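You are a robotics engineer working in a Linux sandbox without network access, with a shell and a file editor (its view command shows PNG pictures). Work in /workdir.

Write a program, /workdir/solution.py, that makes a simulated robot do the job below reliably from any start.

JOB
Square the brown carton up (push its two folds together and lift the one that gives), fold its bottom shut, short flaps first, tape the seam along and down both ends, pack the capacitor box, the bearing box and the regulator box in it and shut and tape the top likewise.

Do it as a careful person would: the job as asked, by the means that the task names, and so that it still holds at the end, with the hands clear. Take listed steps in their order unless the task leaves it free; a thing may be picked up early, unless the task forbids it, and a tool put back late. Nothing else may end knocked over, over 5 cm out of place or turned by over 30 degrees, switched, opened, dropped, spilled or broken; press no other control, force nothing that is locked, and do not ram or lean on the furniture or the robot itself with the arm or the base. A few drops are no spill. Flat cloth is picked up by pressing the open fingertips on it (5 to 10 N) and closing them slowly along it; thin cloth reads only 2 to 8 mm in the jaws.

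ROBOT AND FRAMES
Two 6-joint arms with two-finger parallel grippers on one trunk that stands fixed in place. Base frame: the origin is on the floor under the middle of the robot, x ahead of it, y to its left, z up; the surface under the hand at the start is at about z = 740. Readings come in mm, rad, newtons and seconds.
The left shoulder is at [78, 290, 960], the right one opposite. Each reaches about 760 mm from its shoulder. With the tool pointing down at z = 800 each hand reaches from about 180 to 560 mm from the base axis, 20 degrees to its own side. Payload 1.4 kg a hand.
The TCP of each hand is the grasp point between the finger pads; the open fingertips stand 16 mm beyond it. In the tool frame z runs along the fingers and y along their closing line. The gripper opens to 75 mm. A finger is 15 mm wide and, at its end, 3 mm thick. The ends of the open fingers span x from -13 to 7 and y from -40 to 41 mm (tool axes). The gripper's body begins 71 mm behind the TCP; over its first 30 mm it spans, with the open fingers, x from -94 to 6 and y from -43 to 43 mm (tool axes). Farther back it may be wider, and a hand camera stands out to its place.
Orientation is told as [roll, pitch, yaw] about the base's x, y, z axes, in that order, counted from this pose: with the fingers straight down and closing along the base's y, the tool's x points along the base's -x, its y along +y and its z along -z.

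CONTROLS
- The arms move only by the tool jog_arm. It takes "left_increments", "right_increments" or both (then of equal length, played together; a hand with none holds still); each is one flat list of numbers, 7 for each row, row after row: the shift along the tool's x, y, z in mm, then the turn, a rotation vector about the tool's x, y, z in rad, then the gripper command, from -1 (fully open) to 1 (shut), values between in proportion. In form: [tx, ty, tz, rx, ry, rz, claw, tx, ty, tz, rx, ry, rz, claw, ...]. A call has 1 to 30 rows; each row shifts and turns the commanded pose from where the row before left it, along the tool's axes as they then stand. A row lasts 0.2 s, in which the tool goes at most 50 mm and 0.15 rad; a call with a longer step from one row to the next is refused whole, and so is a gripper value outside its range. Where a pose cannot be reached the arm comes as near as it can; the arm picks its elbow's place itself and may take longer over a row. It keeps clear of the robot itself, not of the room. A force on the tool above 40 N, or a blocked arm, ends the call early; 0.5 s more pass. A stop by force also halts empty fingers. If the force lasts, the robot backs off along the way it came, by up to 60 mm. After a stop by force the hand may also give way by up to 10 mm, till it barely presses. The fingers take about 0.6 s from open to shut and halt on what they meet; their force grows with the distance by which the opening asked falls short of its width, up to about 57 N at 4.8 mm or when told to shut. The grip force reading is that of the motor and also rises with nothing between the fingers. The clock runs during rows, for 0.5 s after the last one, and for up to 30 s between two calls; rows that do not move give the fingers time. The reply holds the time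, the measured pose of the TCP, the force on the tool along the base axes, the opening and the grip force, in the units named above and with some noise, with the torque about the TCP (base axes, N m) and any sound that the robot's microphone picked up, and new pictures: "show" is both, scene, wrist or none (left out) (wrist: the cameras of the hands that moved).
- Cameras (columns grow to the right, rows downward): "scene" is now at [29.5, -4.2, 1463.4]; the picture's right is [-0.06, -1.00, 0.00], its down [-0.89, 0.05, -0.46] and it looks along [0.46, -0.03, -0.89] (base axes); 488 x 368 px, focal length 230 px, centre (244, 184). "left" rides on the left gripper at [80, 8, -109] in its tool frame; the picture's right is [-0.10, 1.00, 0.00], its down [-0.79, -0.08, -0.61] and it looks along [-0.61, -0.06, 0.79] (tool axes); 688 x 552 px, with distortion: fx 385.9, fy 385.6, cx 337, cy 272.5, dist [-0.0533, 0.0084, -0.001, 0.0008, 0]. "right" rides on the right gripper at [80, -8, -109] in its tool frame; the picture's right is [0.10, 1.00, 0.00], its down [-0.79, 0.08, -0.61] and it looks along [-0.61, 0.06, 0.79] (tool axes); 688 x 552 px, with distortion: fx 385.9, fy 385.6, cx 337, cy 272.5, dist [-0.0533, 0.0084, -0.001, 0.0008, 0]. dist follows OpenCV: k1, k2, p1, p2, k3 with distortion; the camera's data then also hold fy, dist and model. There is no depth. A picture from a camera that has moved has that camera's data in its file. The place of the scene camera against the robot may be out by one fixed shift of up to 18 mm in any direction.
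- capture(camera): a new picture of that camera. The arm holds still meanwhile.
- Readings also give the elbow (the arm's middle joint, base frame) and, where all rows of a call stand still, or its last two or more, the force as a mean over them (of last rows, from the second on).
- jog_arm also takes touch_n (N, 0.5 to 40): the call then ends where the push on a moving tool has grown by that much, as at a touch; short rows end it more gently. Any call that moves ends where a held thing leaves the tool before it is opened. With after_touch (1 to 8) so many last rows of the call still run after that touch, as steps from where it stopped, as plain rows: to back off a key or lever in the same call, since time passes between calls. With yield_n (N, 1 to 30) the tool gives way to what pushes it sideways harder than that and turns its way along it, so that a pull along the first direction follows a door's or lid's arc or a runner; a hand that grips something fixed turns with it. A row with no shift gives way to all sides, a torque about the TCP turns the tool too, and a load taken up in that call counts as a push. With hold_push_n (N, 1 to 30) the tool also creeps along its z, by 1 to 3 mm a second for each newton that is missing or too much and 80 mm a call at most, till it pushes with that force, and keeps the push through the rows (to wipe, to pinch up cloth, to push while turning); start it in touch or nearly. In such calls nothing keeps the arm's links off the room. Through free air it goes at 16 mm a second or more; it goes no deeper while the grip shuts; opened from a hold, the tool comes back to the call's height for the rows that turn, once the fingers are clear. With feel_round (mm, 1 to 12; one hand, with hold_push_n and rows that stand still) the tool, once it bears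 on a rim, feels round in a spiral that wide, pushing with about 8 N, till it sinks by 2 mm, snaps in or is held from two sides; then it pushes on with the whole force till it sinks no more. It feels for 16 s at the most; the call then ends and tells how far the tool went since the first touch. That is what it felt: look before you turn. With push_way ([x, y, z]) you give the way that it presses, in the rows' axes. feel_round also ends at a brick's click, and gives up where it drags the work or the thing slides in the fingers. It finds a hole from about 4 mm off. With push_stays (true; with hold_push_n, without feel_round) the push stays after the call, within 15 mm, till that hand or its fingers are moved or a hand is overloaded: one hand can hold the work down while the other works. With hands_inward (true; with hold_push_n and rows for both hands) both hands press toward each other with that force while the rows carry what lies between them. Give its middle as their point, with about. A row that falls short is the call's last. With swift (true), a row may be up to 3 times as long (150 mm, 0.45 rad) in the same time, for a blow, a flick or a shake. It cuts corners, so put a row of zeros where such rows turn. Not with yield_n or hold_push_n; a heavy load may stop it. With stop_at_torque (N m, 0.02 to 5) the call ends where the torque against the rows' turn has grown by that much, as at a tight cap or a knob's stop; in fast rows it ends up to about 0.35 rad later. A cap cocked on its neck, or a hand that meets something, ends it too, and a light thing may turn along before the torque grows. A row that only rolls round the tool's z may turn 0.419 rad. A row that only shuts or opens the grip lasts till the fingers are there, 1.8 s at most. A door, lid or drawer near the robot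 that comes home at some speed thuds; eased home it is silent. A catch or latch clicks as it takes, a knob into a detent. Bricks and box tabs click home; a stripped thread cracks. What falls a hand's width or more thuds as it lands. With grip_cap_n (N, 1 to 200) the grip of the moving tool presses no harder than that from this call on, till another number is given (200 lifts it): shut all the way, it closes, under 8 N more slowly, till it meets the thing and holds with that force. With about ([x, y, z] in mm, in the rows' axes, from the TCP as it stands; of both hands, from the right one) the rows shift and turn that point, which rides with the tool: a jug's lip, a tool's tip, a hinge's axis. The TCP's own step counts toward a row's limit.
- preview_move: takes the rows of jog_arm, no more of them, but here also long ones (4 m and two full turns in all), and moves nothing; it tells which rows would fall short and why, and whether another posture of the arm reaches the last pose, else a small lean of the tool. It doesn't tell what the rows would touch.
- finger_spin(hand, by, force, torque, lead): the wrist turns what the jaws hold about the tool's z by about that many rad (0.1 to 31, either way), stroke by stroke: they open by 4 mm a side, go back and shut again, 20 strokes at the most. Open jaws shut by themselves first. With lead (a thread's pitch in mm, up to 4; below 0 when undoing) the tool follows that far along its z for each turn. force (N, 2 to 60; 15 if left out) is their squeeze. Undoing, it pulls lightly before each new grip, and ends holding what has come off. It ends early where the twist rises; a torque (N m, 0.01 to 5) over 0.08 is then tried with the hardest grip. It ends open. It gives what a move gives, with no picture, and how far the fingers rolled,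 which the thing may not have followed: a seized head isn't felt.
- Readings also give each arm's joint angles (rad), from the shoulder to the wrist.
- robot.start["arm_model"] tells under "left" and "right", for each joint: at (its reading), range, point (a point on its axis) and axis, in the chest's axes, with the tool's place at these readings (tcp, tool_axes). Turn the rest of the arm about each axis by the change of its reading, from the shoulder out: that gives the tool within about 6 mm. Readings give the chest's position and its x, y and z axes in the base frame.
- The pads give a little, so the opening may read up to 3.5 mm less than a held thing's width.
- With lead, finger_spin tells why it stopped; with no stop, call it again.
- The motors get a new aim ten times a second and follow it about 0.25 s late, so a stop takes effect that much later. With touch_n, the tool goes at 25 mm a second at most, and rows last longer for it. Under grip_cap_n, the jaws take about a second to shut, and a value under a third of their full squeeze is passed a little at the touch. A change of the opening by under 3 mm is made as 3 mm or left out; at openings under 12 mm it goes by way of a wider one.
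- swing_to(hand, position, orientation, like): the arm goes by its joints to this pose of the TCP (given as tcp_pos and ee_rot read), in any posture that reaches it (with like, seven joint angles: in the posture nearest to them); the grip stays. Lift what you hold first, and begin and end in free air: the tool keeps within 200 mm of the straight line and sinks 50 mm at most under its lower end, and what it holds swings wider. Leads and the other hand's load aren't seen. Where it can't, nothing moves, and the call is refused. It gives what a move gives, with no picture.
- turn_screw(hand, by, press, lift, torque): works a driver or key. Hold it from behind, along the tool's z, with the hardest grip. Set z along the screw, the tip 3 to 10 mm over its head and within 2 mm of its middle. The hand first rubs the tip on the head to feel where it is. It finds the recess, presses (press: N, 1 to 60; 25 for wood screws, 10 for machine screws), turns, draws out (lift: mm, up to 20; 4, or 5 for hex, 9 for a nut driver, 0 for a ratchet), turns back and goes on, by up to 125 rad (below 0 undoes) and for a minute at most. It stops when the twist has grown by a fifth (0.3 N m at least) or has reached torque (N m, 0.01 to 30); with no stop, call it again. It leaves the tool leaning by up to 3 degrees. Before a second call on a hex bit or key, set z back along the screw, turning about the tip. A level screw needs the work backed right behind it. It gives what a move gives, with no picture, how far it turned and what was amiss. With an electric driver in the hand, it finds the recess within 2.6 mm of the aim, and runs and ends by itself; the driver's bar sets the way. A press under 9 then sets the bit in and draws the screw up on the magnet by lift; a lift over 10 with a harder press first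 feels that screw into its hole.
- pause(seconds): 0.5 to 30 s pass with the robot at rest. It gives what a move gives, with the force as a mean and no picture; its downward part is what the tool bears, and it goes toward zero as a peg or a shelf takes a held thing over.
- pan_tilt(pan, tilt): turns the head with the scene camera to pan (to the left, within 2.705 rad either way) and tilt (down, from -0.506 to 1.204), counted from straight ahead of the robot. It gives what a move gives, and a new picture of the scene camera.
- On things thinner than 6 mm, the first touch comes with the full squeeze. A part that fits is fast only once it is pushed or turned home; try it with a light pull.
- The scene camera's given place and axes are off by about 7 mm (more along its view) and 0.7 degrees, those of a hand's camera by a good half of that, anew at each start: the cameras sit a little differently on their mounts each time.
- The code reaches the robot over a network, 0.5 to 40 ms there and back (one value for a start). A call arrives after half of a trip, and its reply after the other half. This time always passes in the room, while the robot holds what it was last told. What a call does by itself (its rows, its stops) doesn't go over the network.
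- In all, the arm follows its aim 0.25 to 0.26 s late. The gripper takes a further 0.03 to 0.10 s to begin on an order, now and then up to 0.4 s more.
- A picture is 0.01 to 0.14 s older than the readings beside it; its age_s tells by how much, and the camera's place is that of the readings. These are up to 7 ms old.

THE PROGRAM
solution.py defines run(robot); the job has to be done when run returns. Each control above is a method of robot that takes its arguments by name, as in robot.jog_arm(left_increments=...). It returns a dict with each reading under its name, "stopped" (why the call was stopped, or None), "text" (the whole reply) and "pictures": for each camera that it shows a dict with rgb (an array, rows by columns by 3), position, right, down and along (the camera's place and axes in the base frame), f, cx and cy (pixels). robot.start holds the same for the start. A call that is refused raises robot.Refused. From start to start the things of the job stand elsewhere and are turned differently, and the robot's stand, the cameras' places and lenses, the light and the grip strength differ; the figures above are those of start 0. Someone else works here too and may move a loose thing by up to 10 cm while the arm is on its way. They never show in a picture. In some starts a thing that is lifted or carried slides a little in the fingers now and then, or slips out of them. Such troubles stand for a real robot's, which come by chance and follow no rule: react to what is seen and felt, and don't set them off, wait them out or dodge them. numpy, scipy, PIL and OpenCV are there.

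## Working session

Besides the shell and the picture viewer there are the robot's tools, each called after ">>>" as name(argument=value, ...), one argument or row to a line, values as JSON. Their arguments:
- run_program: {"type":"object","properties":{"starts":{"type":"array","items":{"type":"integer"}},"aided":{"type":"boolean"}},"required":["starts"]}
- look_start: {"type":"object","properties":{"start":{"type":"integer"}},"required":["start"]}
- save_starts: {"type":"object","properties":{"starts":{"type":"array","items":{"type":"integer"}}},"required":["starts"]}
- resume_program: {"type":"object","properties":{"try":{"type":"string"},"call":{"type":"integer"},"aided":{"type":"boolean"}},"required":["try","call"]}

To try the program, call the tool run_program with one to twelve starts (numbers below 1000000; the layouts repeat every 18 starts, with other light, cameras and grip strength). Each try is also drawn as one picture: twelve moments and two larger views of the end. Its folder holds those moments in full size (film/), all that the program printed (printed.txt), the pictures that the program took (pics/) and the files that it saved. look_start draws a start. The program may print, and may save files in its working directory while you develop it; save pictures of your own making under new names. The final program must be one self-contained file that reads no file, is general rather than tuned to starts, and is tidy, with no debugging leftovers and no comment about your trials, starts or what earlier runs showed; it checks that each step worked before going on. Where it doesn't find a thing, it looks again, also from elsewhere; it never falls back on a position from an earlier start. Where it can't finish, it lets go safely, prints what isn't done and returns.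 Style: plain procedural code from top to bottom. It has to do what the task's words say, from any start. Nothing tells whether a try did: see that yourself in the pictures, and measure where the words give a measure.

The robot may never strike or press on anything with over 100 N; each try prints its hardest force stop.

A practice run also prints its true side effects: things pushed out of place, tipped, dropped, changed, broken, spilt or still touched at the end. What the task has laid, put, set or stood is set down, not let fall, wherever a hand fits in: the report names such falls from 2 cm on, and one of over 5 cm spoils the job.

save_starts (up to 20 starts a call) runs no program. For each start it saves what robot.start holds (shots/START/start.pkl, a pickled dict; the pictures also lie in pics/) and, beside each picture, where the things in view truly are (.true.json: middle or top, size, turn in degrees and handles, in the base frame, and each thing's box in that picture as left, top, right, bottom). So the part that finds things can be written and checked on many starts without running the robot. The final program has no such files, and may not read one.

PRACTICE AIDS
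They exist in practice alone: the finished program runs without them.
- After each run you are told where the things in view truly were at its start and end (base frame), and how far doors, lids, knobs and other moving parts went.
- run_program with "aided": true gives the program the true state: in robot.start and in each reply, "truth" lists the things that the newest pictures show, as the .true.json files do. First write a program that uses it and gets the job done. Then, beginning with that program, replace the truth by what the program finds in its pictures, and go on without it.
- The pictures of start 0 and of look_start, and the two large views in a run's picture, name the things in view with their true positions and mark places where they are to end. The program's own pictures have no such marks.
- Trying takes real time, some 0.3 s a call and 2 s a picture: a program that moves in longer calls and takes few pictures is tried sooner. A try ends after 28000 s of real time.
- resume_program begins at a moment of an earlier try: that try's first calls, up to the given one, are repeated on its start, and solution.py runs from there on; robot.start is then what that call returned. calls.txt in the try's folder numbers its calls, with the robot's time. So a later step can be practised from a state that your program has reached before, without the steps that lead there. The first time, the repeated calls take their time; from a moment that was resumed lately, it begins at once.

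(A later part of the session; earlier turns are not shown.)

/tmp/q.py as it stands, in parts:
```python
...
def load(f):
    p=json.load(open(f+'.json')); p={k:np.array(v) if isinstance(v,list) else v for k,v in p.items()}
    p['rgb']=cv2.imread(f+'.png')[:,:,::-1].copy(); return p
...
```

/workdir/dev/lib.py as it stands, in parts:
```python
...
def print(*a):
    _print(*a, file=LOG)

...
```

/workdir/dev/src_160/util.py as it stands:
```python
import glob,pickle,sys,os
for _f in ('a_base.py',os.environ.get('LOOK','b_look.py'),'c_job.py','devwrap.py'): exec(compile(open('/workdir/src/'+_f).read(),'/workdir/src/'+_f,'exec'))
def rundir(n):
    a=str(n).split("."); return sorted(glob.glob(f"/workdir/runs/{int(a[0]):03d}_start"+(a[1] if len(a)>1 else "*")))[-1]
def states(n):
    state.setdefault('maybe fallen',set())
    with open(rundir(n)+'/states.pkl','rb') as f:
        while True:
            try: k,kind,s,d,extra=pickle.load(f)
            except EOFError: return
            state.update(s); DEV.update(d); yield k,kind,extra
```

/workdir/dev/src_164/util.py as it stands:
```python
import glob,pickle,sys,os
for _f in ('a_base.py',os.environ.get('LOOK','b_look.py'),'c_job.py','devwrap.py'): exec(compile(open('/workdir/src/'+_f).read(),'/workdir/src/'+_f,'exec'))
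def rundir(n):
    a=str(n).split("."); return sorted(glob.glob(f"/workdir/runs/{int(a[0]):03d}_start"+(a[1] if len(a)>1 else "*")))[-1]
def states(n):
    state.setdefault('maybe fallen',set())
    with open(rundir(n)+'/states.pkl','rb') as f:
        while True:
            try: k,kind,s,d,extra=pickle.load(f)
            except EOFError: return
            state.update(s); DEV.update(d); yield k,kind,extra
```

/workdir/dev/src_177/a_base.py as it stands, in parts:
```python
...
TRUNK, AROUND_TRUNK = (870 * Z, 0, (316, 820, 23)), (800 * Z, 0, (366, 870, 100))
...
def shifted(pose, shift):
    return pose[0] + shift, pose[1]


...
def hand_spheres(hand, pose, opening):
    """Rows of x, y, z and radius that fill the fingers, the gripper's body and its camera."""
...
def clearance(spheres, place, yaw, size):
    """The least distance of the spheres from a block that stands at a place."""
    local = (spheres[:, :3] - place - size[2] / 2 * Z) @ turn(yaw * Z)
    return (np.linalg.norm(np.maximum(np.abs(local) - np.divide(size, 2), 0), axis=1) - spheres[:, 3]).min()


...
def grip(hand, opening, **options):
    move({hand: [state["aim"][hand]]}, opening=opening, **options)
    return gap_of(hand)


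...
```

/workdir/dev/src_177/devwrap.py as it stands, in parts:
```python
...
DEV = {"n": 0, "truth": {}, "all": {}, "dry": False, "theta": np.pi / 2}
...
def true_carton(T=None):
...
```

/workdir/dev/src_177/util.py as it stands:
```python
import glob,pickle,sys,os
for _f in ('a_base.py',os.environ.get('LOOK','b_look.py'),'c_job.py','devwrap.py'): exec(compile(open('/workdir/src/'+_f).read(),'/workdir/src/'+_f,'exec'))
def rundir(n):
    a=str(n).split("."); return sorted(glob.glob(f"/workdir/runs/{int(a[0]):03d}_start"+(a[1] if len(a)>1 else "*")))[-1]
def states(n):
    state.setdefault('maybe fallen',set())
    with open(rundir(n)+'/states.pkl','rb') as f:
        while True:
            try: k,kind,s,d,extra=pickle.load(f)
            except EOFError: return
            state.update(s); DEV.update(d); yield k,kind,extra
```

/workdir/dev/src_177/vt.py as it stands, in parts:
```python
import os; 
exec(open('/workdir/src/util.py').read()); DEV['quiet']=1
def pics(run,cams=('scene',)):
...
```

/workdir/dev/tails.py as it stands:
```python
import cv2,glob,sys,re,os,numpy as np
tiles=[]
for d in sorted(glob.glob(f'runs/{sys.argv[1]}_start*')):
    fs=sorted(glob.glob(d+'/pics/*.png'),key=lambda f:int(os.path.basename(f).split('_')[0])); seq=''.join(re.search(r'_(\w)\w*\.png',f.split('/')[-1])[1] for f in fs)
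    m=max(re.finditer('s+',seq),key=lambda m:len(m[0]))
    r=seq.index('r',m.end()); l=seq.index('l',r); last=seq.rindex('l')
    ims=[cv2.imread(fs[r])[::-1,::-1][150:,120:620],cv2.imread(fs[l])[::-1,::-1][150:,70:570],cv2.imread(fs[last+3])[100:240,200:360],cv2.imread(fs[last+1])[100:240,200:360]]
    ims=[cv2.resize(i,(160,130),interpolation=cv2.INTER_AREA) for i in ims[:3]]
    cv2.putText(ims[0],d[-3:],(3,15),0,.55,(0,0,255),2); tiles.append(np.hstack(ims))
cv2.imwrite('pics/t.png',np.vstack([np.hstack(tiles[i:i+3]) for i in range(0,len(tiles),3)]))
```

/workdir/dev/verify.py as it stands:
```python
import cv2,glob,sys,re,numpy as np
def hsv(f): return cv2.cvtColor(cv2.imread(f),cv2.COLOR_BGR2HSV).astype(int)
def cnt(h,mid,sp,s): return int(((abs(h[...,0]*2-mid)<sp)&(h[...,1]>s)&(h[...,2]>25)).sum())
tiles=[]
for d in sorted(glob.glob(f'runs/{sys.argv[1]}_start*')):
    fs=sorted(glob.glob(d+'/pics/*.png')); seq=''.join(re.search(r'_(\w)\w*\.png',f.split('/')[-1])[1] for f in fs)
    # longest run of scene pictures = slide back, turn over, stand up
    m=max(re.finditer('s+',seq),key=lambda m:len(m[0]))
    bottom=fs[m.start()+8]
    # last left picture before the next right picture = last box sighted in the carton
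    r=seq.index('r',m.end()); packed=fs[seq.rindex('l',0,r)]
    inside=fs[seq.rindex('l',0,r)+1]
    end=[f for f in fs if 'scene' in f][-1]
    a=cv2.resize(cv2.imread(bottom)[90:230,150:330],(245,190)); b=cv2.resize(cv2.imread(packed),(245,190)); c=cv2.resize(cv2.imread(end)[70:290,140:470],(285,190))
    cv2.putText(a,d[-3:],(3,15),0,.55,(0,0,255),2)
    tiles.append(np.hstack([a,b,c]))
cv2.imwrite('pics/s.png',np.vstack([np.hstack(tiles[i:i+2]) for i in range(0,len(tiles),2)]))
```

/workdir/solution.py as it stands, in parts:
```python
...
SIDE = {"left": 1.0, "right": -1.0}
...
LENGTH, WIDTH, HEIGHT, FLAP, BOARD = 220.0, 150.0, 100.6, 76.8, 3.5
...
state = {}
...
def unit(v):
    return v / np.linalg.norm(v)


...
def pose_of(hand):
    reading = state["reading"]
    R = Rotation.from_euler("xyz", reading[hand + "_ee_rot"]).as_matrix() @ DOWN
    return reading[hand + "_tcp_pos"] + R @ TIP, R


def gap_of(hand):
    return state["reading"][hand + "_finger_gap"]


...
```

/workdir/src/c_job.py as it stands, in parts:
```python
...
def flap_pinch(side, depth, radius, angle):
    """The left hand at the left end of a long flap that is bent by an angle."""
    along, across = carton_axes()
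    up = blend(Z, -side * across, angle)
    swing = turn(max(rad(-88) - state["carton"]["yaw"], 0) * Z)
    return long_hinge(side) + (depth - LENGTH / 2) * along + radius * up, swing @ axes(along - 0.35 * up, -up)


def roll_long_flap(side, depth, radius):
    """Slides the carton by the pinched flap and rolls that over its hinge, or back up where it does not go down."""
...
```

View /workdir/runs/177_start317/film.png

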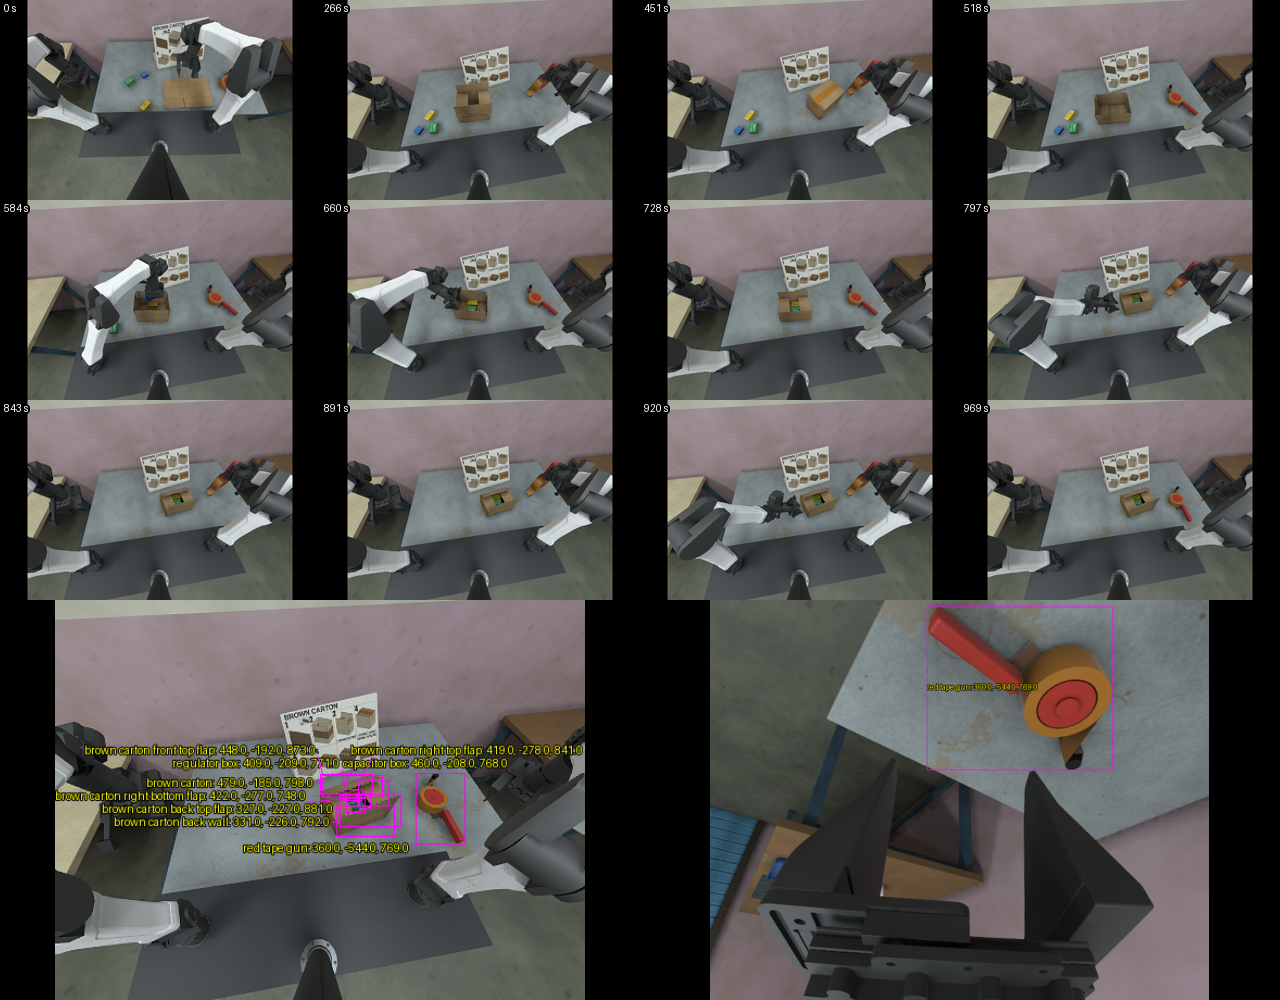

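```bash
cd /workdir; python3 - <<'EOF'
from PIL import Image, ImageDraw
ims=[]
for n in (545,547,556,558,577,579):
    im=Image.open(f'runs/177_start317/pics/{n}_scene.png').crop((130,130,370,290)).resize((600,400),Image.LANCZOS); ImageDraw.Draw(im).text((3,3),str(n),fill='yellow'); ims.append(im)
S=Image.new('RGB',(1200,1200))
for i,im in enumerate(ims): S.paste(im,(i%2*600,i//2*400))
S.save('pics/s.png')
EOF
sed -n '515,560p' runs/177_start317/calls.txt | tr '\n' ';'; cat dev/probe.py; python3 -c "
import json;print(json.load(open('runs/177_start317/pics/558_scene.json')))"
```

```text
515 748.4 s jog_arm;516 748.5 s capture;517 749.8 s jog_arm;518 750.9 s jog_arm;519 753.1 s jog_arm;520 758.6 s jog_arm;521 765.1 s pause;522 768.3 s jog_arm;523 769.2 s jog_arm;524 770.2 s jog_arm;525 770.2 s capture;526 772.3 s jog_arm;527 772.3 s capture;528 773.7 s jog_arm;529 774.6 s jog_arm;530 775.7 s jog_arm;531 776.5 s jog_arm;532 777.4 s jog_arm;533 778.5 s jog_arm;534 779.3 s jog_arm;535 780.2 s jog_arm;536 781.1 s jog_arm;537 782.1 s jog_arm;538 783.2 s jog_arm;539 784.9 s jog_arm;540 786.1 s jog_arm;541 786.8 s jog_arm;542 787.8 s jog_arm;543 788.7 s jog_arm;544 789.6 s jog_arm;545 793.4 s jog_arm;546 793.4 s capture;547 797.4 s jog_arm;548 797.4 s capture;549 798.7 s jog_arm;550 800.0 s jog_arm;551 801.0 s jog_arm;552 801.7 s jog_arm;553 802.6 s jog_arm;554 803.6 s jog_arm;555 804.4 s jog_arm;556 805.3 s jog_arm;557 806.3 s jog_arm;558 807.2 s jog_arm;559 808.3 s jog_arm;560 810.2 s jog_arm;def run(robot):
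    print("\n".join(l for l in robot.start["text"].split("\n") if not any(w in l for w in ("chest", "elbow", "joint", "head"))))
    for c in ("scene","left","right"):
        robot.capture(camera=c)
{'position': [36.8, -12.6, 1470.6], 'right': [-0.1493, -0.9888, -0.0001], 'down': [-0.8326, 0.1258, -0.5394], 'along': [0.5334, -0.0805, -0.842], 'f': 183.5, 'cx': 244.0, 'cy': 184.0, 'age_s': 0.053}
```

View /workdir/pics/s.png

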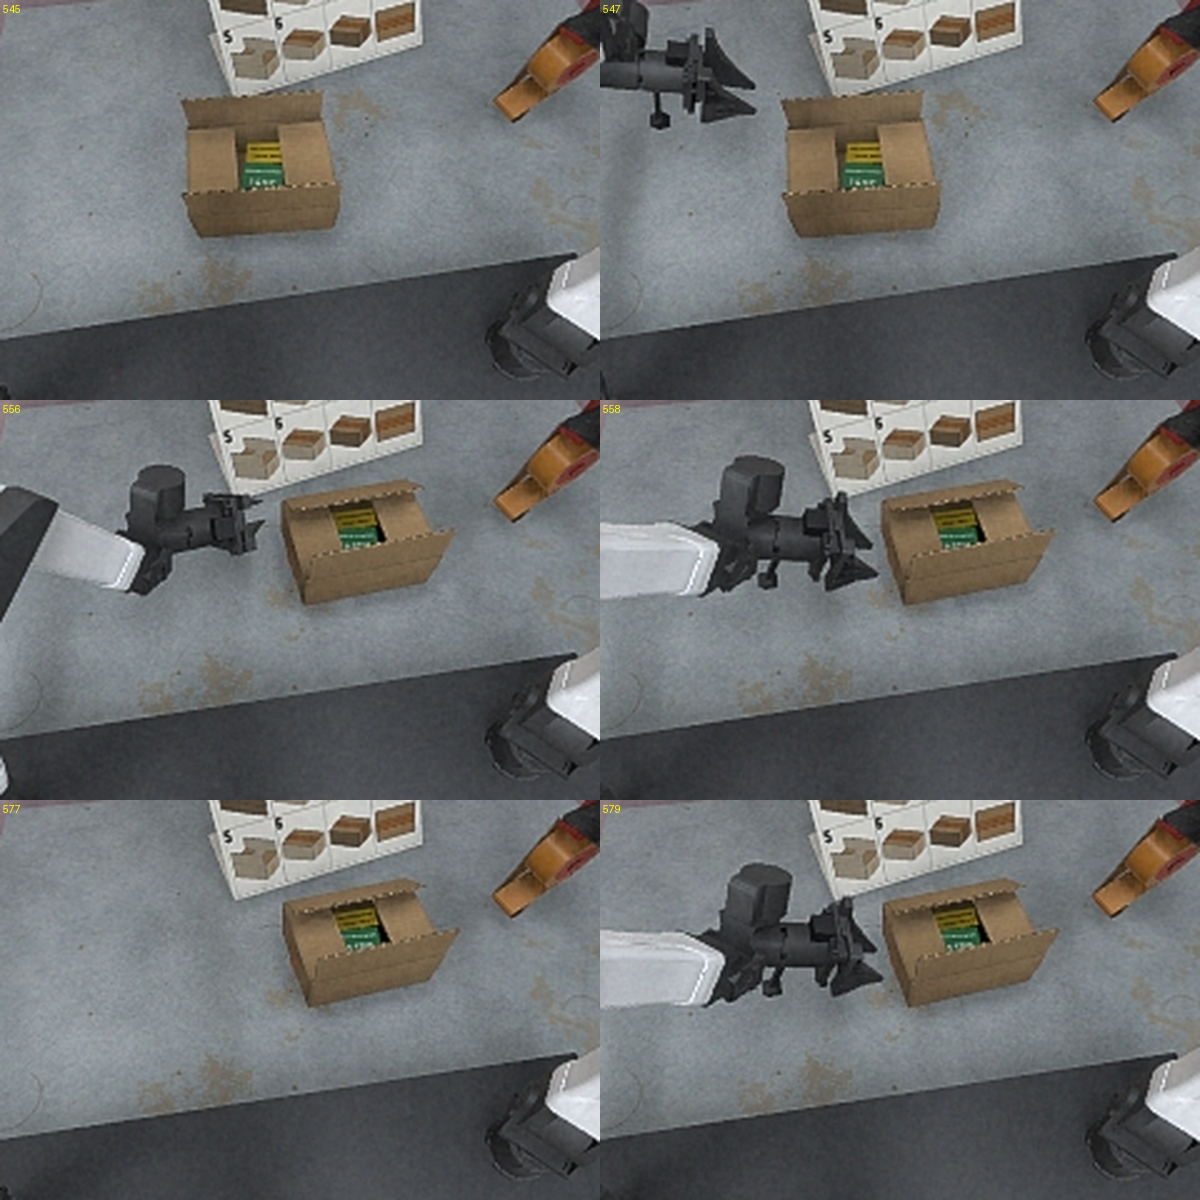

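```bash
cd /workdir; cp dev/probe.py solution.py; sed -n '/^def look_at_carton/,/^def /p' src/b_look.py src/c_job.py; sed -n '/^def confirm_carton/,/^def /p' src/b_look.py src/c_job.py;  sed -n '/^def carton_in/,/^def /p' src/b_look.py; sed -n '/^def grip/,/^def /p' src/a_base.py
```

```text
def look_at_carton():
    state["carton"].update(search("carton", carton_in))


def carton_seems_moved():
def confirm_carton():
    """Makes sure that the carton is still where it was seen. A doubt that a clear look has settled does not count."""
    at = state["carton"]["at"]
    if carton_seems_moved() and np.linalg.norm(at - state.pop("doubted place", 0 * Z)) > 6:
        state["doubted place"] = at
        raise RuntimeError("the carton was moved")


def offset_in(view, hand, thing, shape, limit, pivot=0 * Z):
def carton_in(view, least=0.3, **changes):
    """The carton's place, direction and skew."""
    carton, kinds = dict(state["carton"], **changes), []
    for skew in {carton["skew"], max(carton["skew"], rad(70))}:
        middle = np.vstack([corners for _, corners in carton_shape(carton, (0, 0, 0, skew))]).mean(0)
        guesses = [(*(place - turn(yaw * Z) @ middle)[:2], yaw, skew)
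                   for place in patches(view, "card", middle[2], 12000)
                   for yaw in carton["yaw"] + rad(np.arange(-45, 46, 15))]
        if "at" in carton:
            guesses.append((*carton["at"][:2], carton["yaw"], skew))
        kinds.append((None, partial(carton_shape, carton), guesses))
    _, numbers, share = best_fit(view, kinds, (12, 12, 0.08, 0.1), (0, 0, 0, 0.001))
    return dict(at=vec(*numbers[:2], TABLE), yaw=numbers[2], skew=numbers[3]) if share > least else None


def gun_in(view):
def grip(hand, opening, **options):
    move({hand: [state["aim"][hand]]}, opening=opening, **options)
    return gap_of(hand)


def take_hold(hand, thing, width, force=200, leeway=8):
```

>>> resume_program(
  try="177_start317",
  call=535,
  aided=true,
)

```text
start 317: the program ran to its end; ended at 780 s after 3 calls; force stops 0; side effects: pk gun is still touched; picture: runs/178_start317/film.png
truly, at the start (base frame, mm): brown carton middle [340.0, -143.0, 742.0], turned -88.0 degrees; capacitor box middle [232.0, 101.0, 758.0], turned -39.0 degrees; brown carton inside top [296.0, -145.0, 818.0], turned -88.0 degrees; bearing box middle [504.0, 117.0, 754.0], turned 130.0 degrees; regulator box middle [437.0, 233.0, 762.0], turned -48.0 degrees; brown carton left wall middle [339.0, -108.0, 748.0], turned to 2.0 degrees (shut 90.0, open 0.0); brown carton left top flap middle [423.0, -105.0, 748.0], turned to 0.0 degrees (shut 90.0, open 0.0); brown carton front top flap middle [429.0, -140.0, 742.0], turned to 0.0 degrees (shut 90.0, open 0.0); brown carton left bottom flap middle [254.0, -112.0, 748.0], turned to 0.0 degrees (shut 90.0, open 0.0); brown carton front bottom flap middle [251.0, -147.0, 742.0], turned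 to 0.0 degrees (shut 90.0, open 0.0); brown carton back wall middle [346.0, -293.0, 751.0], turned to 178.0 degrees (shut 90.0, open 0.0); brown carton back top flap middle [435.0, -289.0, 751.0], turned to 0.0 degrees (shut 90.0, open 0.0); brown carton back bottom flap middle [258.0, -297.0, 751.0], turned to 0.0 degrees (shut 90.0, open 0.0); carton leaflet middle [710.0, -177.0, 873.0], turned -77.0 degrees; red tape gun middle [367.0, -548.0, 769.0], turned 3.0 degrees
truly, at the end (base frame, mm): brown carton middle [490.0, -187.0, 798.0], turned -85.0 degrees; capacitor box middle [468.0, -208.0, 768.0], turned -90.0 degrees; regulator box middle [418.0, -202.0, 771.0], turned -94.0 degrees; red tape gun middle [460.0, -540.0, 933.0], turned 71.0 degrees; brown carton left top flap middle [407.0, -124.0, 838.0], turned to 95.3 degrees (shut 90.0, open 0.0); brown carton left wall middle [403.0, -86.0, 795.0], turned to 87.4 degrees (shut 90.0, open 0.0); brown carton back top flap middle [335.0, -208.0, 881.0], turned to 0.4 degrees (shut 90.0, open 0.0); brown carton back wall middle [338.0, -208.0, 792.0], turned to 92.6 degrees (shut 90.0, open 0.0); brown carton front top flap middle [459.0, -190.0, 873.0], turned to 48.3 degrees (shut 90.0, open 0.0); brown carton right top flap middle [418.0, -271.0, 841.0], turned to 90.5 degrees (shut 90.0, open 0.0); brown carton right bottom flap middle [421.0, -271.0, 748.0], turned to 89.7 degrees (shut 90.0, open 0.0); brown carton right wall middle [425.0, -309.0, 795.0], turned to 87.4 degrees (shut 90.0, open 0.0); carton leaflet middle [713.0, -177.0, 873.0], turned -77.0 degrees
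truly, parts that move: brown carton left wall turns from 90 (shut) to 0 (open) degrees: 2 at the start, 2 to 134.6 on the way, 87.4 at the end; brown carton left top flap turns from 90 (shut) to 0 (open) degrees: 0 at the start, -0.2 to 172 on the way, 95.3 at the end; brown carton front top flap turns from 90 (shut) to 0 (open) degrees: 0 at the start, -6.2 to 85.7 on the way, 48.3 at the end; brown carton left bottom flap turns from 90 (shut) to 0 (open) degrees: 0 at the start, 0 to 172 on the way, 89.9 at the end; brown carton front bottom flap turns from 90 (shut) to 0 (open) degrees: 0 at the start, -6.3 to 87.9 on the way, 87.9 at the end; brown carton back wall turns from 90 (shut) to 0 (open) degrees: 178 at the start, 45.4 to 178 on the way, 92.6 at the end; brown carton back top flap turns from 90 (shut) to 0 (open) degrees: 0 at the start, -1.4 to 4 on the way, 0.4 at the end; brown carton back bottom flap turns from 90 (shut) to 0 (open) degrees: 0 at the start, -9.6 to 90.3 on the way, 90 at the end
time: 780.2
left_tcp_pos: [335.6, -109.8, 901.4]
left_ee_rot: [-0.009, -1.236, -1.519]
left_ft_force: [-2.0, 2.5, 0.4]
left_mean force: [-1.71, 2.53, 0.91]
left_ft_torque: [0.05, -0.02, -0.02]
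left_finger_gap: 0.0
left_finger_force: 42.4
right_tcp_pos: [469.4, -520.0, 976.0]
right_ee_rot: [-0.028, -1.232, 0.375]
right_ft_force: [2.2, -3.1, -4.7]
right_mean force: [1.15, -2.46, -3.94]
right_ft_torque: [0.07, 0.06, -0.02]
right_finger_gap: 21.9
right_finger_force: 54.9
```

```bash
cd /workdir; ls runs/178_start317/pics | tail -8; python3 - <<'EOF'
from PIL import Image
import glob
l=sorted(glob.glob('runs/178_start317/pics/*_left.png'))[-1]; s=sorted(glob.glob('runs/178_start317/pics/*_scene.png'))[-1]
S=Image.new('RGB',(1400,552)); S.paste(Image.open(l),(0,0)); S.paste(Image.open(s).crop((170,130,350,270)).resize((710,552),Image.LANCZOS),(690,0)); S.save('pics/s.png')
EOF
```

```text
588_scene.json
588_scene.png
589_left.json
589_left.png
590_right.json
590_right.png
```

View /workdir/pics/s.png

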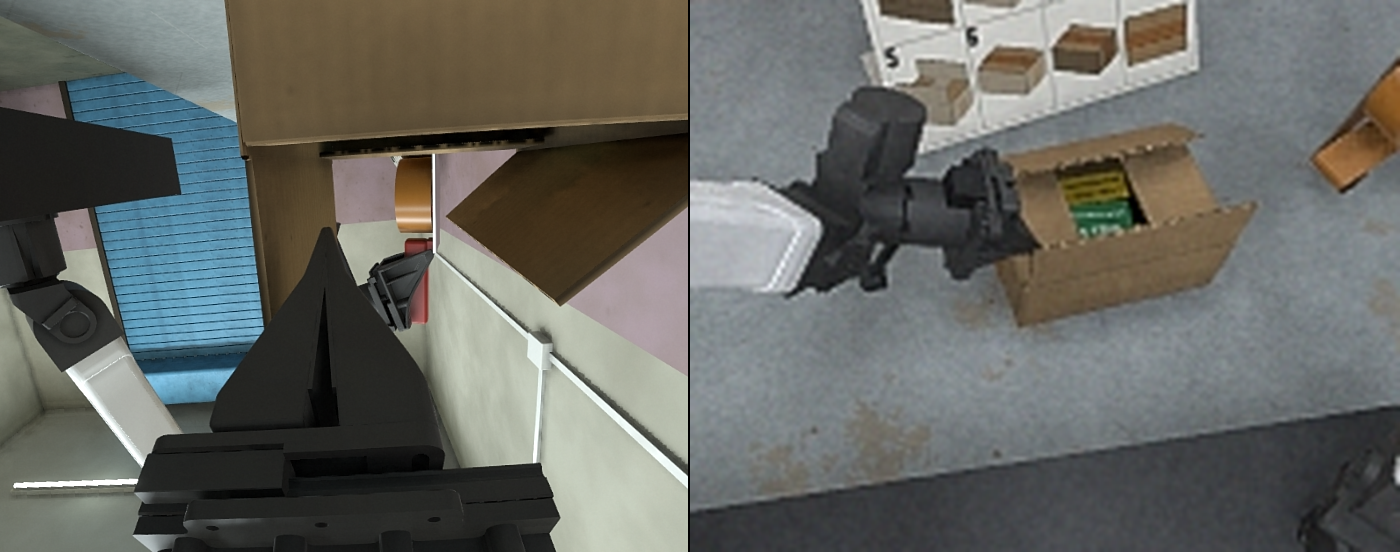

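```bash
cd /workdir; cp dev/final_177.py solution.py; sed -n '/^def true_carton/,/^def /p' src/devwrap.py | cut -c1-220; cat > dev/pinch.py <<'EOF'
exec(open('/workdir/src/util.py').read())
import collections
D=collections.defaultdict(list)
for f in sorted(glob.glob('/workdir/runs/1[0-9][0-9]_start*/states.pkl')):
    name=f.split('/')[3].replace('_start','.'); prev=None
    try:
      for k,kind,extra in states(name):
        if kind!='jog_arm': continue
        tc=true_carton() if state['reading'].get('truth') else None
        cur=dict(tc=tc,**{h:(pose_of(h),gap_of(h)) for h in SIDE})
        if prev and tc and prev['tc']:
          for h in SIDE:
            if 40<prev[h][1] and 1<cur[h][1]<6 and DEV['step'].startswith('fold'):
                out=[]
                for s in (prev,cur):
                    c,C,th=s['tc']; al=unit(C[:,0]*(1,1,0)); al*=np.sign(-al[1]); ac=np.cross(Z,al)
                    d=(s[h][0][0]-c)@ac; out.append(d-np.sign(d)*(WIDTH*np.sin(th)+BOARD)/2)
                D[DEV['step'][9:]+' '+h].append((out[0],out[1],out[0]-out[1],name))
        prev=cur
    except Exception as ex: print(name,repr(ex))
for key,v in D.items():
    a=np.array([x[:3] for x in v]); a=a[abs(a).max(1)<45]
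    print(key,len(a)); 
    for n,c in zip(('read before','hidden','true miss'),a.T): print('   ',n.ljust(12),np.percentile(c,[0,5,50,95,100]).round(),'sd %.1f'%c.std())
EOF
python3 dev/pinch.py
```

```text
def true_carton(T=None):
    T = T or DEV["truth"]
    for k in ("left wall", "right wall", "back wall"):
        if k in T:
            DEV["theta"] = rad(T[k]["now"] if k != "back wall" else 180 - T[k]["now"])
    th = DEV["theta"]
    A, B = [], []
    for k, (m, a, n, hl, hh) in true_walls(th).items():
        t = T.get("brown carton" if k == "front" else k + " wall")
        if t:
            A.append(m + 1.75 * n); B.append(t["centre"])
            if "axis" in t:
                A.append(m + 1.75 * n - 100 * Y); B.append(vec(*t["centre"]) + 100 * vec(*t["axis"]))
        for e, s in (("top", 1), ("bottom", -1)):
            t = T.get(f"{k} {e} flap")
            if t:
                p = m + 1.75 * n + s * hh * Y
                A.append(p); B.append(t["pivot"])
                A.append(p + 100 * np.cross(s * Y, -n)); B.append(vec(*t["pivot"]) + 100 * vec(*t["axis"]))
                A.append(p + 38.4 * (s * Y * np.cos(rad(t["now"])) - n * np.sin(rad(t["now"])))); B.append(t["centre"])
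    if len(A) < 3:
        return None
    A, B = np.array(A), np.array(B, float)
    R = Rotation.align_vectors(B - B.mean(0), A - A.mean(0))[0].as_matrix()
    return B.mean(0) - R @ A.mean(0), R, th


def true_state(T=None):
short flaps of the bottom left 219
    read before  [-6. -5.  1. 10. 11.] sd 4.9
    hidden       [-11.  -9.  -6.   4.   7.] sd 4.6
    true miss    [-8. -5.  5. 18. 21.] sd 7.4
short flaps of the bottom right 91
    read before  [-6. -4.  2. 13. 24.] sd 5.5
    hidden       [-10.  -7.   1.   6.   6.] sd 4.3
    true miss    [-7. -6.  1. 11. 22.] sd 6.3
far long flap of the bottom left 84
    read before  [-6. -4. -0.  5.  7.] sd 3.0
    hidden       [-9. -7. -2.  6. 10.] sd 4.9
    true miss    [-9. -7.  2.  8.  9.] sd 4.9
near long flap of the bottom left 81
    read before  [-9. -6. -3.  3.  7.] sd 3.1
    hidden       [-13. -12.  -2.   3.   6.] sd 5.4
    true miss    [-6. -5.  2. 10. 13.] sd 4.7
short flaps of the top left 81
    read before  [-8. -6. -1.  5.  8.] sd 3.4
    hidden       [-10.  -9.  -3.   3.   6.] sd 4.3
    true miss    [-7. -5.  2.  8. 11.] sd 3.8
short flaps of the top right 77
    read before  [-9. -6. -1.  7. 10.] sd 4.0
    hidden       [-6. -6. -1.  6.  6.] sd 3.6
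    true miss    [-10.  -7.  -1.   9.  10.] sd 4.6
far long flap of the top left 70
    read before  [-7. -6. -0.  6. 10.] sd 3.8
    hidden       [-9. -6. -2.  4.  8.] sd 4.0
    true miss    [-9. -5.  1.  9. 12.] sd 4.5
near long flap of the top left 71
    read before  [-10.  -8.  -3.   5.   7.] sd 3.9
    hidden       [-12. -12.  -2.   4.   5.] sd 5.4
    true miss    [-5. -3.  1. 10. 12.] sd 4.1
 left 2
    read before  [1. 2. 4. 6. 6.] sd 2.3
    hidden       [0. 0. 0. 0. 0.] sd 0.1
    true miss    [1. 1. 3. 6. 6.] sd 2.3
 right 1
    read before  [7. 7. 7. 7. 7.] sd 0.0
    hidden       [-6. -6. -6. -6. -6.] sd 0.0
    true miss    [12. 12. 12. 12. 12.] sd 0.0
```

```bash
cd /workdir/src; ./sub c_job.py <<'EOF'
    if clearance(hand_spheres("left", flap_pinch(side, -30, 60, 0), 45), *TRUNK) < 25:
===>
    if clearance(hand_spheres("left", flap_pinch(side, -30, 60, 0), 70), *TRUNK) < 25:
EOF
./sub c_job.py <<'EOF'
 + [flap_pinch(side, -30, 60, 0)]}, opening=45)
===>
 + [flap_pinch(side, -30, 60, 0)]}, opening=70)
EOF
./sub c_job.py <<'EOF'
            depth += 13
        else:
            flaps[name] = roll_long_flap(side, depth, radius)
            depth, radius = depth - 6, 46
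        grip("left", 30)
        if flaps[name]:
            break
===>
            grip("left", 75)
            depth += 13
            continue
        flaps[name] = roll_long_flap(side, depth, radius)
        grip("left", 30)
        if flaps[name]:
            break
        depth, radius = depth - 6, 46
EOF
./sub c_job.py <<'EOF'
 + [shifted(pinch, 55 * Z)]}, opening=55)
===>
 + [shifted(pinch, 55 * Z)]}, opening=70)
EOF
sed -n '/^def hand_spheres/,/^def /p' a_base.py; sed -n '/^def carton_seems_moved/,/^def /p' b_look.py; grep -n "opening=[0-9]" c_job.py | cut -c1-170; sed -n '/^def spread_far_flap/,/^def fold_short_flaps/p' c_job.py
```

```text
def hand_spheres(hand, pose, opening):
    """Rows of x, y, z and radius that fill the fingers, the gripper's body and its camera."""
    y = 8 * SIDE[hand]
    parts = [np.linspace((-44, 0, -182, 31), (-44, 0, -121, 31), 3),
             np.linspace((0, y, -131, 7), (75, y, -131, 7), 7), [(86, y, -133, 17)]]
    parts += [np.linspace((-79, row, -102, 16), (-9, row, -102, 16), 4) for row in (-28, 0, 28)]
    for finger, t in itertools.product((-1, 1), np.linspace(0, 1, 9)):
        r = 2 + 11 * t
        rest = finger * (opening / 2 + r), -2 - 75 * t, r
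        parts.append(np.linspace((7 - r - 15 * t, *rest), (r - 13 - 65 * t, *rest), 4))
    spheres = np.vstack(parts)
    return np.c_[pose[0] + spheres[:, :3] @ pose[1].T, spheres[:, 3]]


def arm_spheres(hand, q, opening):
def carton_seems_moved():
    """Judges by the little that the head camera sees of the carton past the hands."""
    view = look("scene")
    seen = carton_in(view, least=0.1)
    if not seen:
        return True
    (here, area), (there, _) = agreement(view, known_carton()), agreement(view, known_carton(**seen))
    return np.linalg.norm(seen["at"] - state["carton"]["at"]) > 16 and there - here > 0.05 * area


def confirm_carton():
54:    move({hand: route(hand, above(hand, pose, 50))}, opening=15)
69:    move({"left": route("left", clear_above("left", grasp[0], 100)) + [above("left", grasp[0], 55)]}, opening=75)
176:    move({hand: route(hand, pose) for hand, pose in at_folds(middle, along, 16, 70).items()}, opening=0)
238:          + [(start - 52 * across + height * Z, R) for height in (60, 10)]}, opening=75)
285:    move({hand: route(hand, over[hand], beside[hand]) for hand in SIDE}, opening=0)
334:    move({holder: route(holder, shifted(pinch, 70 * Z - 30 * toward)) + [shifted(pinch, 55 * Z)]}, opening=70)
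352:    move({hand: [above(hand, state["aim"][hand], 25), at(-35, 65)]}, opening=0)
379:    move({pusher: [push(-14)]}, step=12, opening=45)
469:    move({"left": route("left", flap_pinch(side, -40, 100, 0)) + [flap_pinch(side, -30, 60, 0)]}, opening=70)
506:    move({"right": route("right", above("right", path[0], 130)) + [above("right", path[0], 75)]}, opening=62)
629:    move({"right": route("right", shifted(pose, 100 * Z)) + [shifted(pose, 70 * Z)]}, opening=60)
718:    move({"left": route("left", (spot - 90 * along + 105 * Z, R)) + [(spot - 35 * along + 95 * Z, R)]}, opening=75)
822:    move({"left": route("left", shifted(hold, 25 * Z))}, opening=0)
970:    move({"left": [in_carton(0, 70)]}, step=20, opening=50)
977:        move({"left": [in_carton(0, 70)]}, step=20, opening=0)
def spread_far_flap(hand, hinge, R):
    """Bends the far long flap outward with a fingertip, above a point on its hinge."""
    across = carton_axes()[1]

    def at(angle, rise=0, force=0):
        return loaded(hand, (hinge + 55 * blend(Z, across, angle) + rise * Z, R), force * across)

    move({hand: [above(hand, state["aim"][hand], 25), at(-35, 65)]}, opening=0)
    move({hand: [at(-35), at(0), at(28, force=3)]}, step=15)
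    move({hand: [at(-20), at(-20, 60)]}, step=25)


def fold_short_flap(holder, pusher, tilt):
    """One hand holds the carton; the other pushes the short flap on its side as far past shut as it goes."""
    pinch = hold_near_flap(holder)
    carton, (along, across) = state["carton"], carton_axes()
    out, loose = SIDE[holder] * along, not carton["floor"] and carton["flaps"]["right"] < LOCKING_FOLD
    hinge = long_hinge(-1) + (LENGTH + BOARD) / 2 * out + (WIDTH + BOARD) / 2 * across - BOARD * Z

    # A loose carton is pushed close to the held wall, so that the flap folds before the walls skew.
    def push(angle):
        outward = blend(out, Z, max(angle, 0))
        tip = hinge + PUSH_RADIUS * (np.cos(rad(max(angle, 0))) * Z - np.sin(rad(angle)) * out) + 4 * outward
        nearer = np.interp(angle, (25, 65, 120), (20 + (16 + state["push correction"]) * loose, 20, 8))
        facing = blend(out, -across, np.interp(angle, (25, 65), (8 * loose, 0)))
        return tip - nearer * across, axes(blend(-Z, -facing, np.interp(angle, (10, 100, 165), (45, 33, 3))), facing)

    # The long flap is held leaning outward, or it would bar the short one.
    def hold(force):
        R = turn(rad(tilt) * along)
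        return loaded(holder, (pinch[0] + 48 * (R @ Z - Z), R @ pinch[1]), force)

    move({pusher: route(pusher, shifted(push(-60), 40 * out + 10 * Z)) + [push(-55)], holder: [hold(-4 * Z)]})
    hinge += carton_offset(pusher)[0]
    move({pusher: [push(-14)]}, step=12, opening=45)
    if loose:
        hinge += edge_offset(look(pusher), hinge + 45 * Z - (WIDTH / 2 + BOARD + 2) * across, -across)
        move({pusher: [push(-13)]})
        settle(pusher, push(-13))
    reach = hinge - pose_of(holder)[0]
    angle, force, radial, stalls = -5.0, 1.5, 0.0, 0
    while angle < 175 and stalls < (1 if angle > 145 else 5):
        goal = min(angle + 14, 185)
        press = force * blend(out, Z, max(angle, 0))
        state["opening"][pusher] = np.interp(goal, (50, 85), (45, 15))
        move({pusher: [loaded(pusher, push(goal), radial * blend(Z, -out, angle) - press)],
              holder: [hold(0.8 * press * (1, 1, 0) - 4 * Z)]}, step=12)
        hinge[:2] = (pose_of(holder)[0] + reach)[:2]
        arm = pose_of(pusher)[0] - 4 * blend(out, Z, max(angle, 0)) - hinge
        reached = 90 - np.degrees(np.arctan2(arm[2], -arm @ out))
        note("F %.1f %.1f angle %.0f r %.0f" % (force, radial, reached, np.hypot(arm @ out, arm[2])))
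        force = np.clip(force + 0.1 * (goal + 3 - reached), 0, 10)
        radial = np.clip(0.7 * radial + 0.15 * (PUSH_RADIUS - np.hypot(arm @ out, arm[2])), -3, 3)
        angle, stalls = max(angle, reached), (stalls + 1) * (reached < angle + 3)
    note("folded", pusher, round(angle), tilt)
    back = [push(a) for a in np.linspace(angle, min(angle, 75), 4)]
    move({pusher: back + [shifted(push(min(angle, 60)), 30 * Z + 60 * out)], holder: [hold(-2 * Z)]}, step=25)

    # A short flap that hardly moves is barred by a far flap that leans in.
    if angle < 25:
        spread_far_flap(pusher, hinge - 55 * out + (WIDTH + BOARD) / 2 * across, push(100)[1])
        note("spread")
    move({holder: [pinch]})
    grip(holder, 45)
    move({holder: [shifted(pinch, 65 * Z)]})
    step_aside("left", "right")

    # A push that ends halfway has only skewed the loose walls, and the next one keeps closer to the held wall.
    if loose and angle < 130:
        state["push correction"] = np.clip(state["push correction"] + (6 if angle > 58 else -4), -8, 14)
    else:
        carton["flaps"][pusher] = min(max(carton["flaps"][pusher], KEPT_FOLD * angle), 90)


def fold_short_flaps():
```

```bash
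cd /workdir; python3 dev/verify.py 177; python3 dev/tails.py 177
```

```text
(no output)
```

View /workdir/pics/s.png

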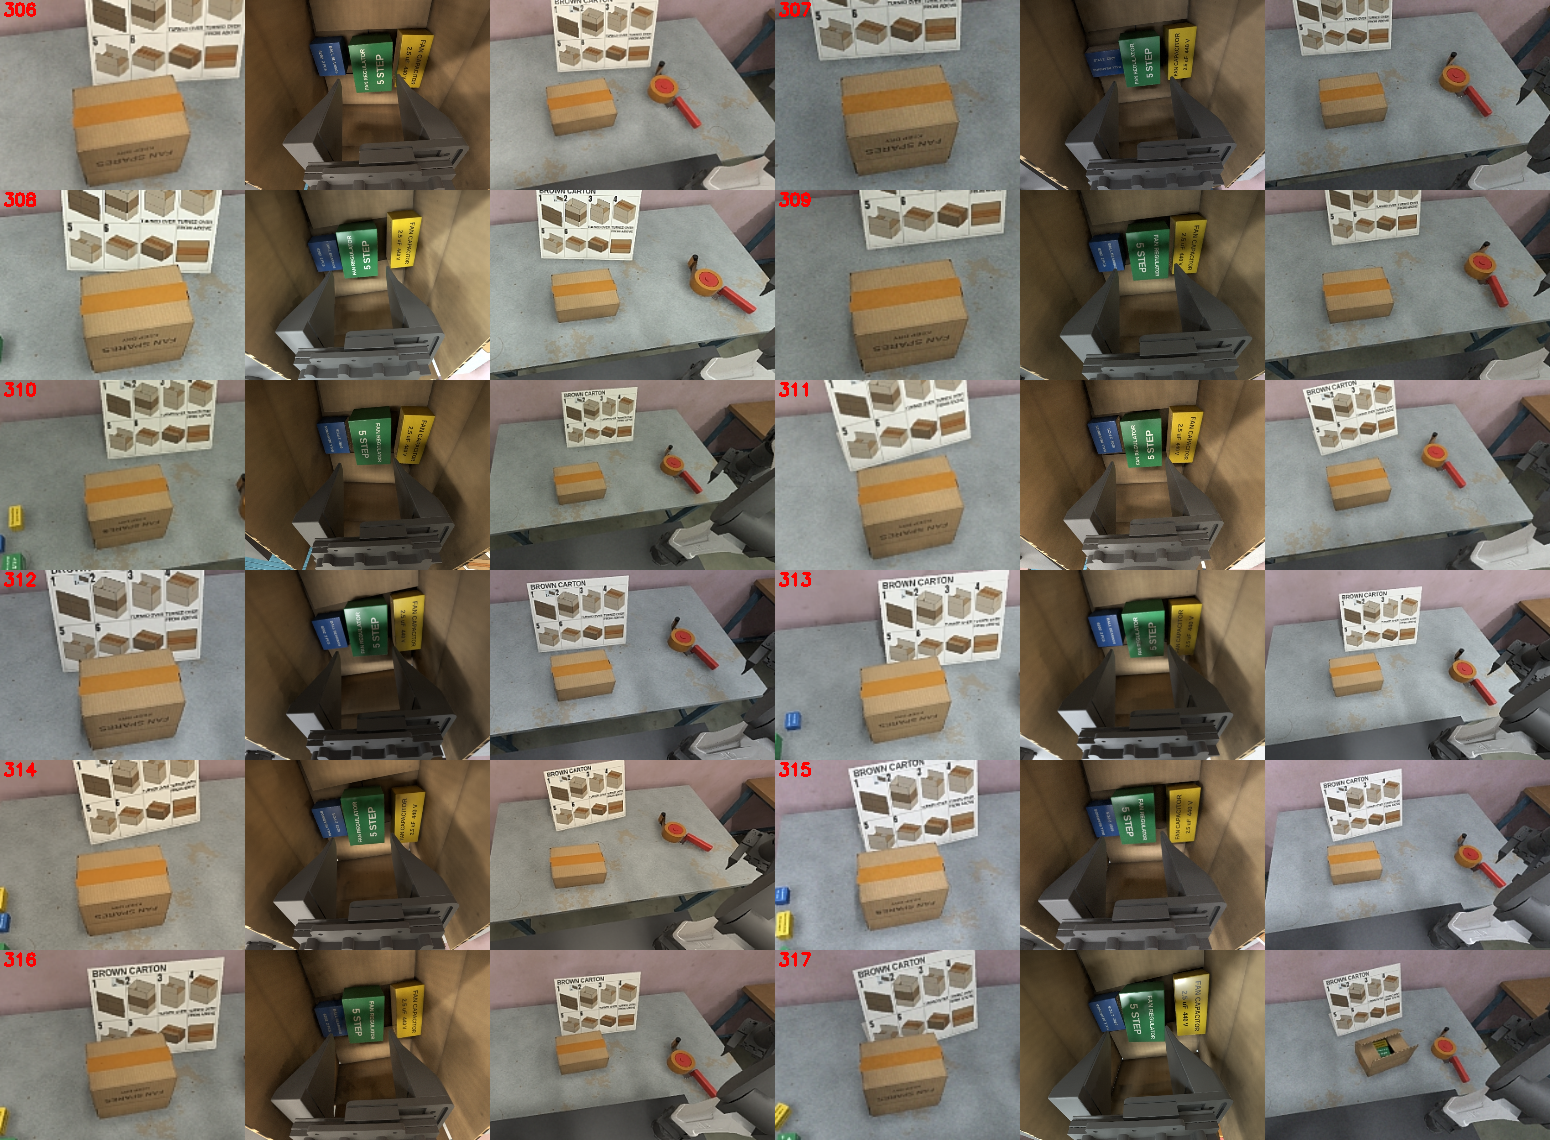

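View /workdir/pics/t.png

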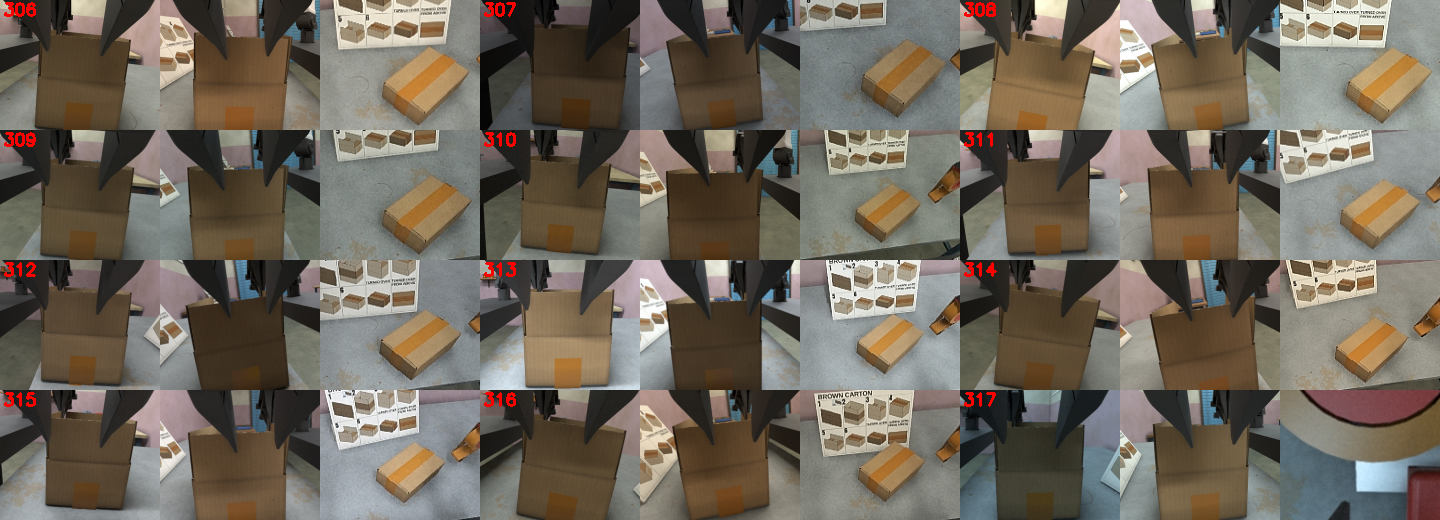

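```bash
cd /workdir/src
./mkfinal; cp ../solution.py ../dev/final_179.py; rm -rf ../dev/src_179; cp -r ../src ../dev/src_179; awk 'length>120' ../solution.py; diff ../dev/final_177.py ../solution.py
```

```text
 1855 11481 86995 ../solution.py
1102c1102
<     move({holder: route(holder, shifted(pinch, 70 * Z - 30 * toward)) + [shifted(pinch, 55 * Z)]}, opening=55)
---
>     move({holder: route(holder, shifted(pinch, 70 * Z - 30 * toward)) + [shifted(pinch, 55 * Z)]}, opening=70)
1230c1230
<     if clearance(hand_spheres("left", flap_pinch(side, -30, 60, 0), 45), *TRUNK) < 25:
---
>     if clearance(hand_spheres("left", flap_pinch(side, -30, 60, 0), 70), *TRUNK) < 25:
1233c1233
<     move({"left": route("left", flap_pinch(side, -40, 100, 0)) + [flap_pinch(side, -30, 60, 0)]}, opening=45)
---
>     move({"left": route("left", flap_pinch(side, -40, 100, 0)) + [flap_pinch(side, -30, 60, 0)]}, opening=70)
1240a1241
>             grip("left", 75)
1242,1244c1243,1244
<         else:
<             flaps[name] = roll_long_flap(side, depth, radius)
<             depth, radius = depth - 6, 46
---
>             continue
>         flaps[name] = roll_long_flap(side, depth, radius)
1247a1248
>         depth, radius = depth - 6, 46
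```

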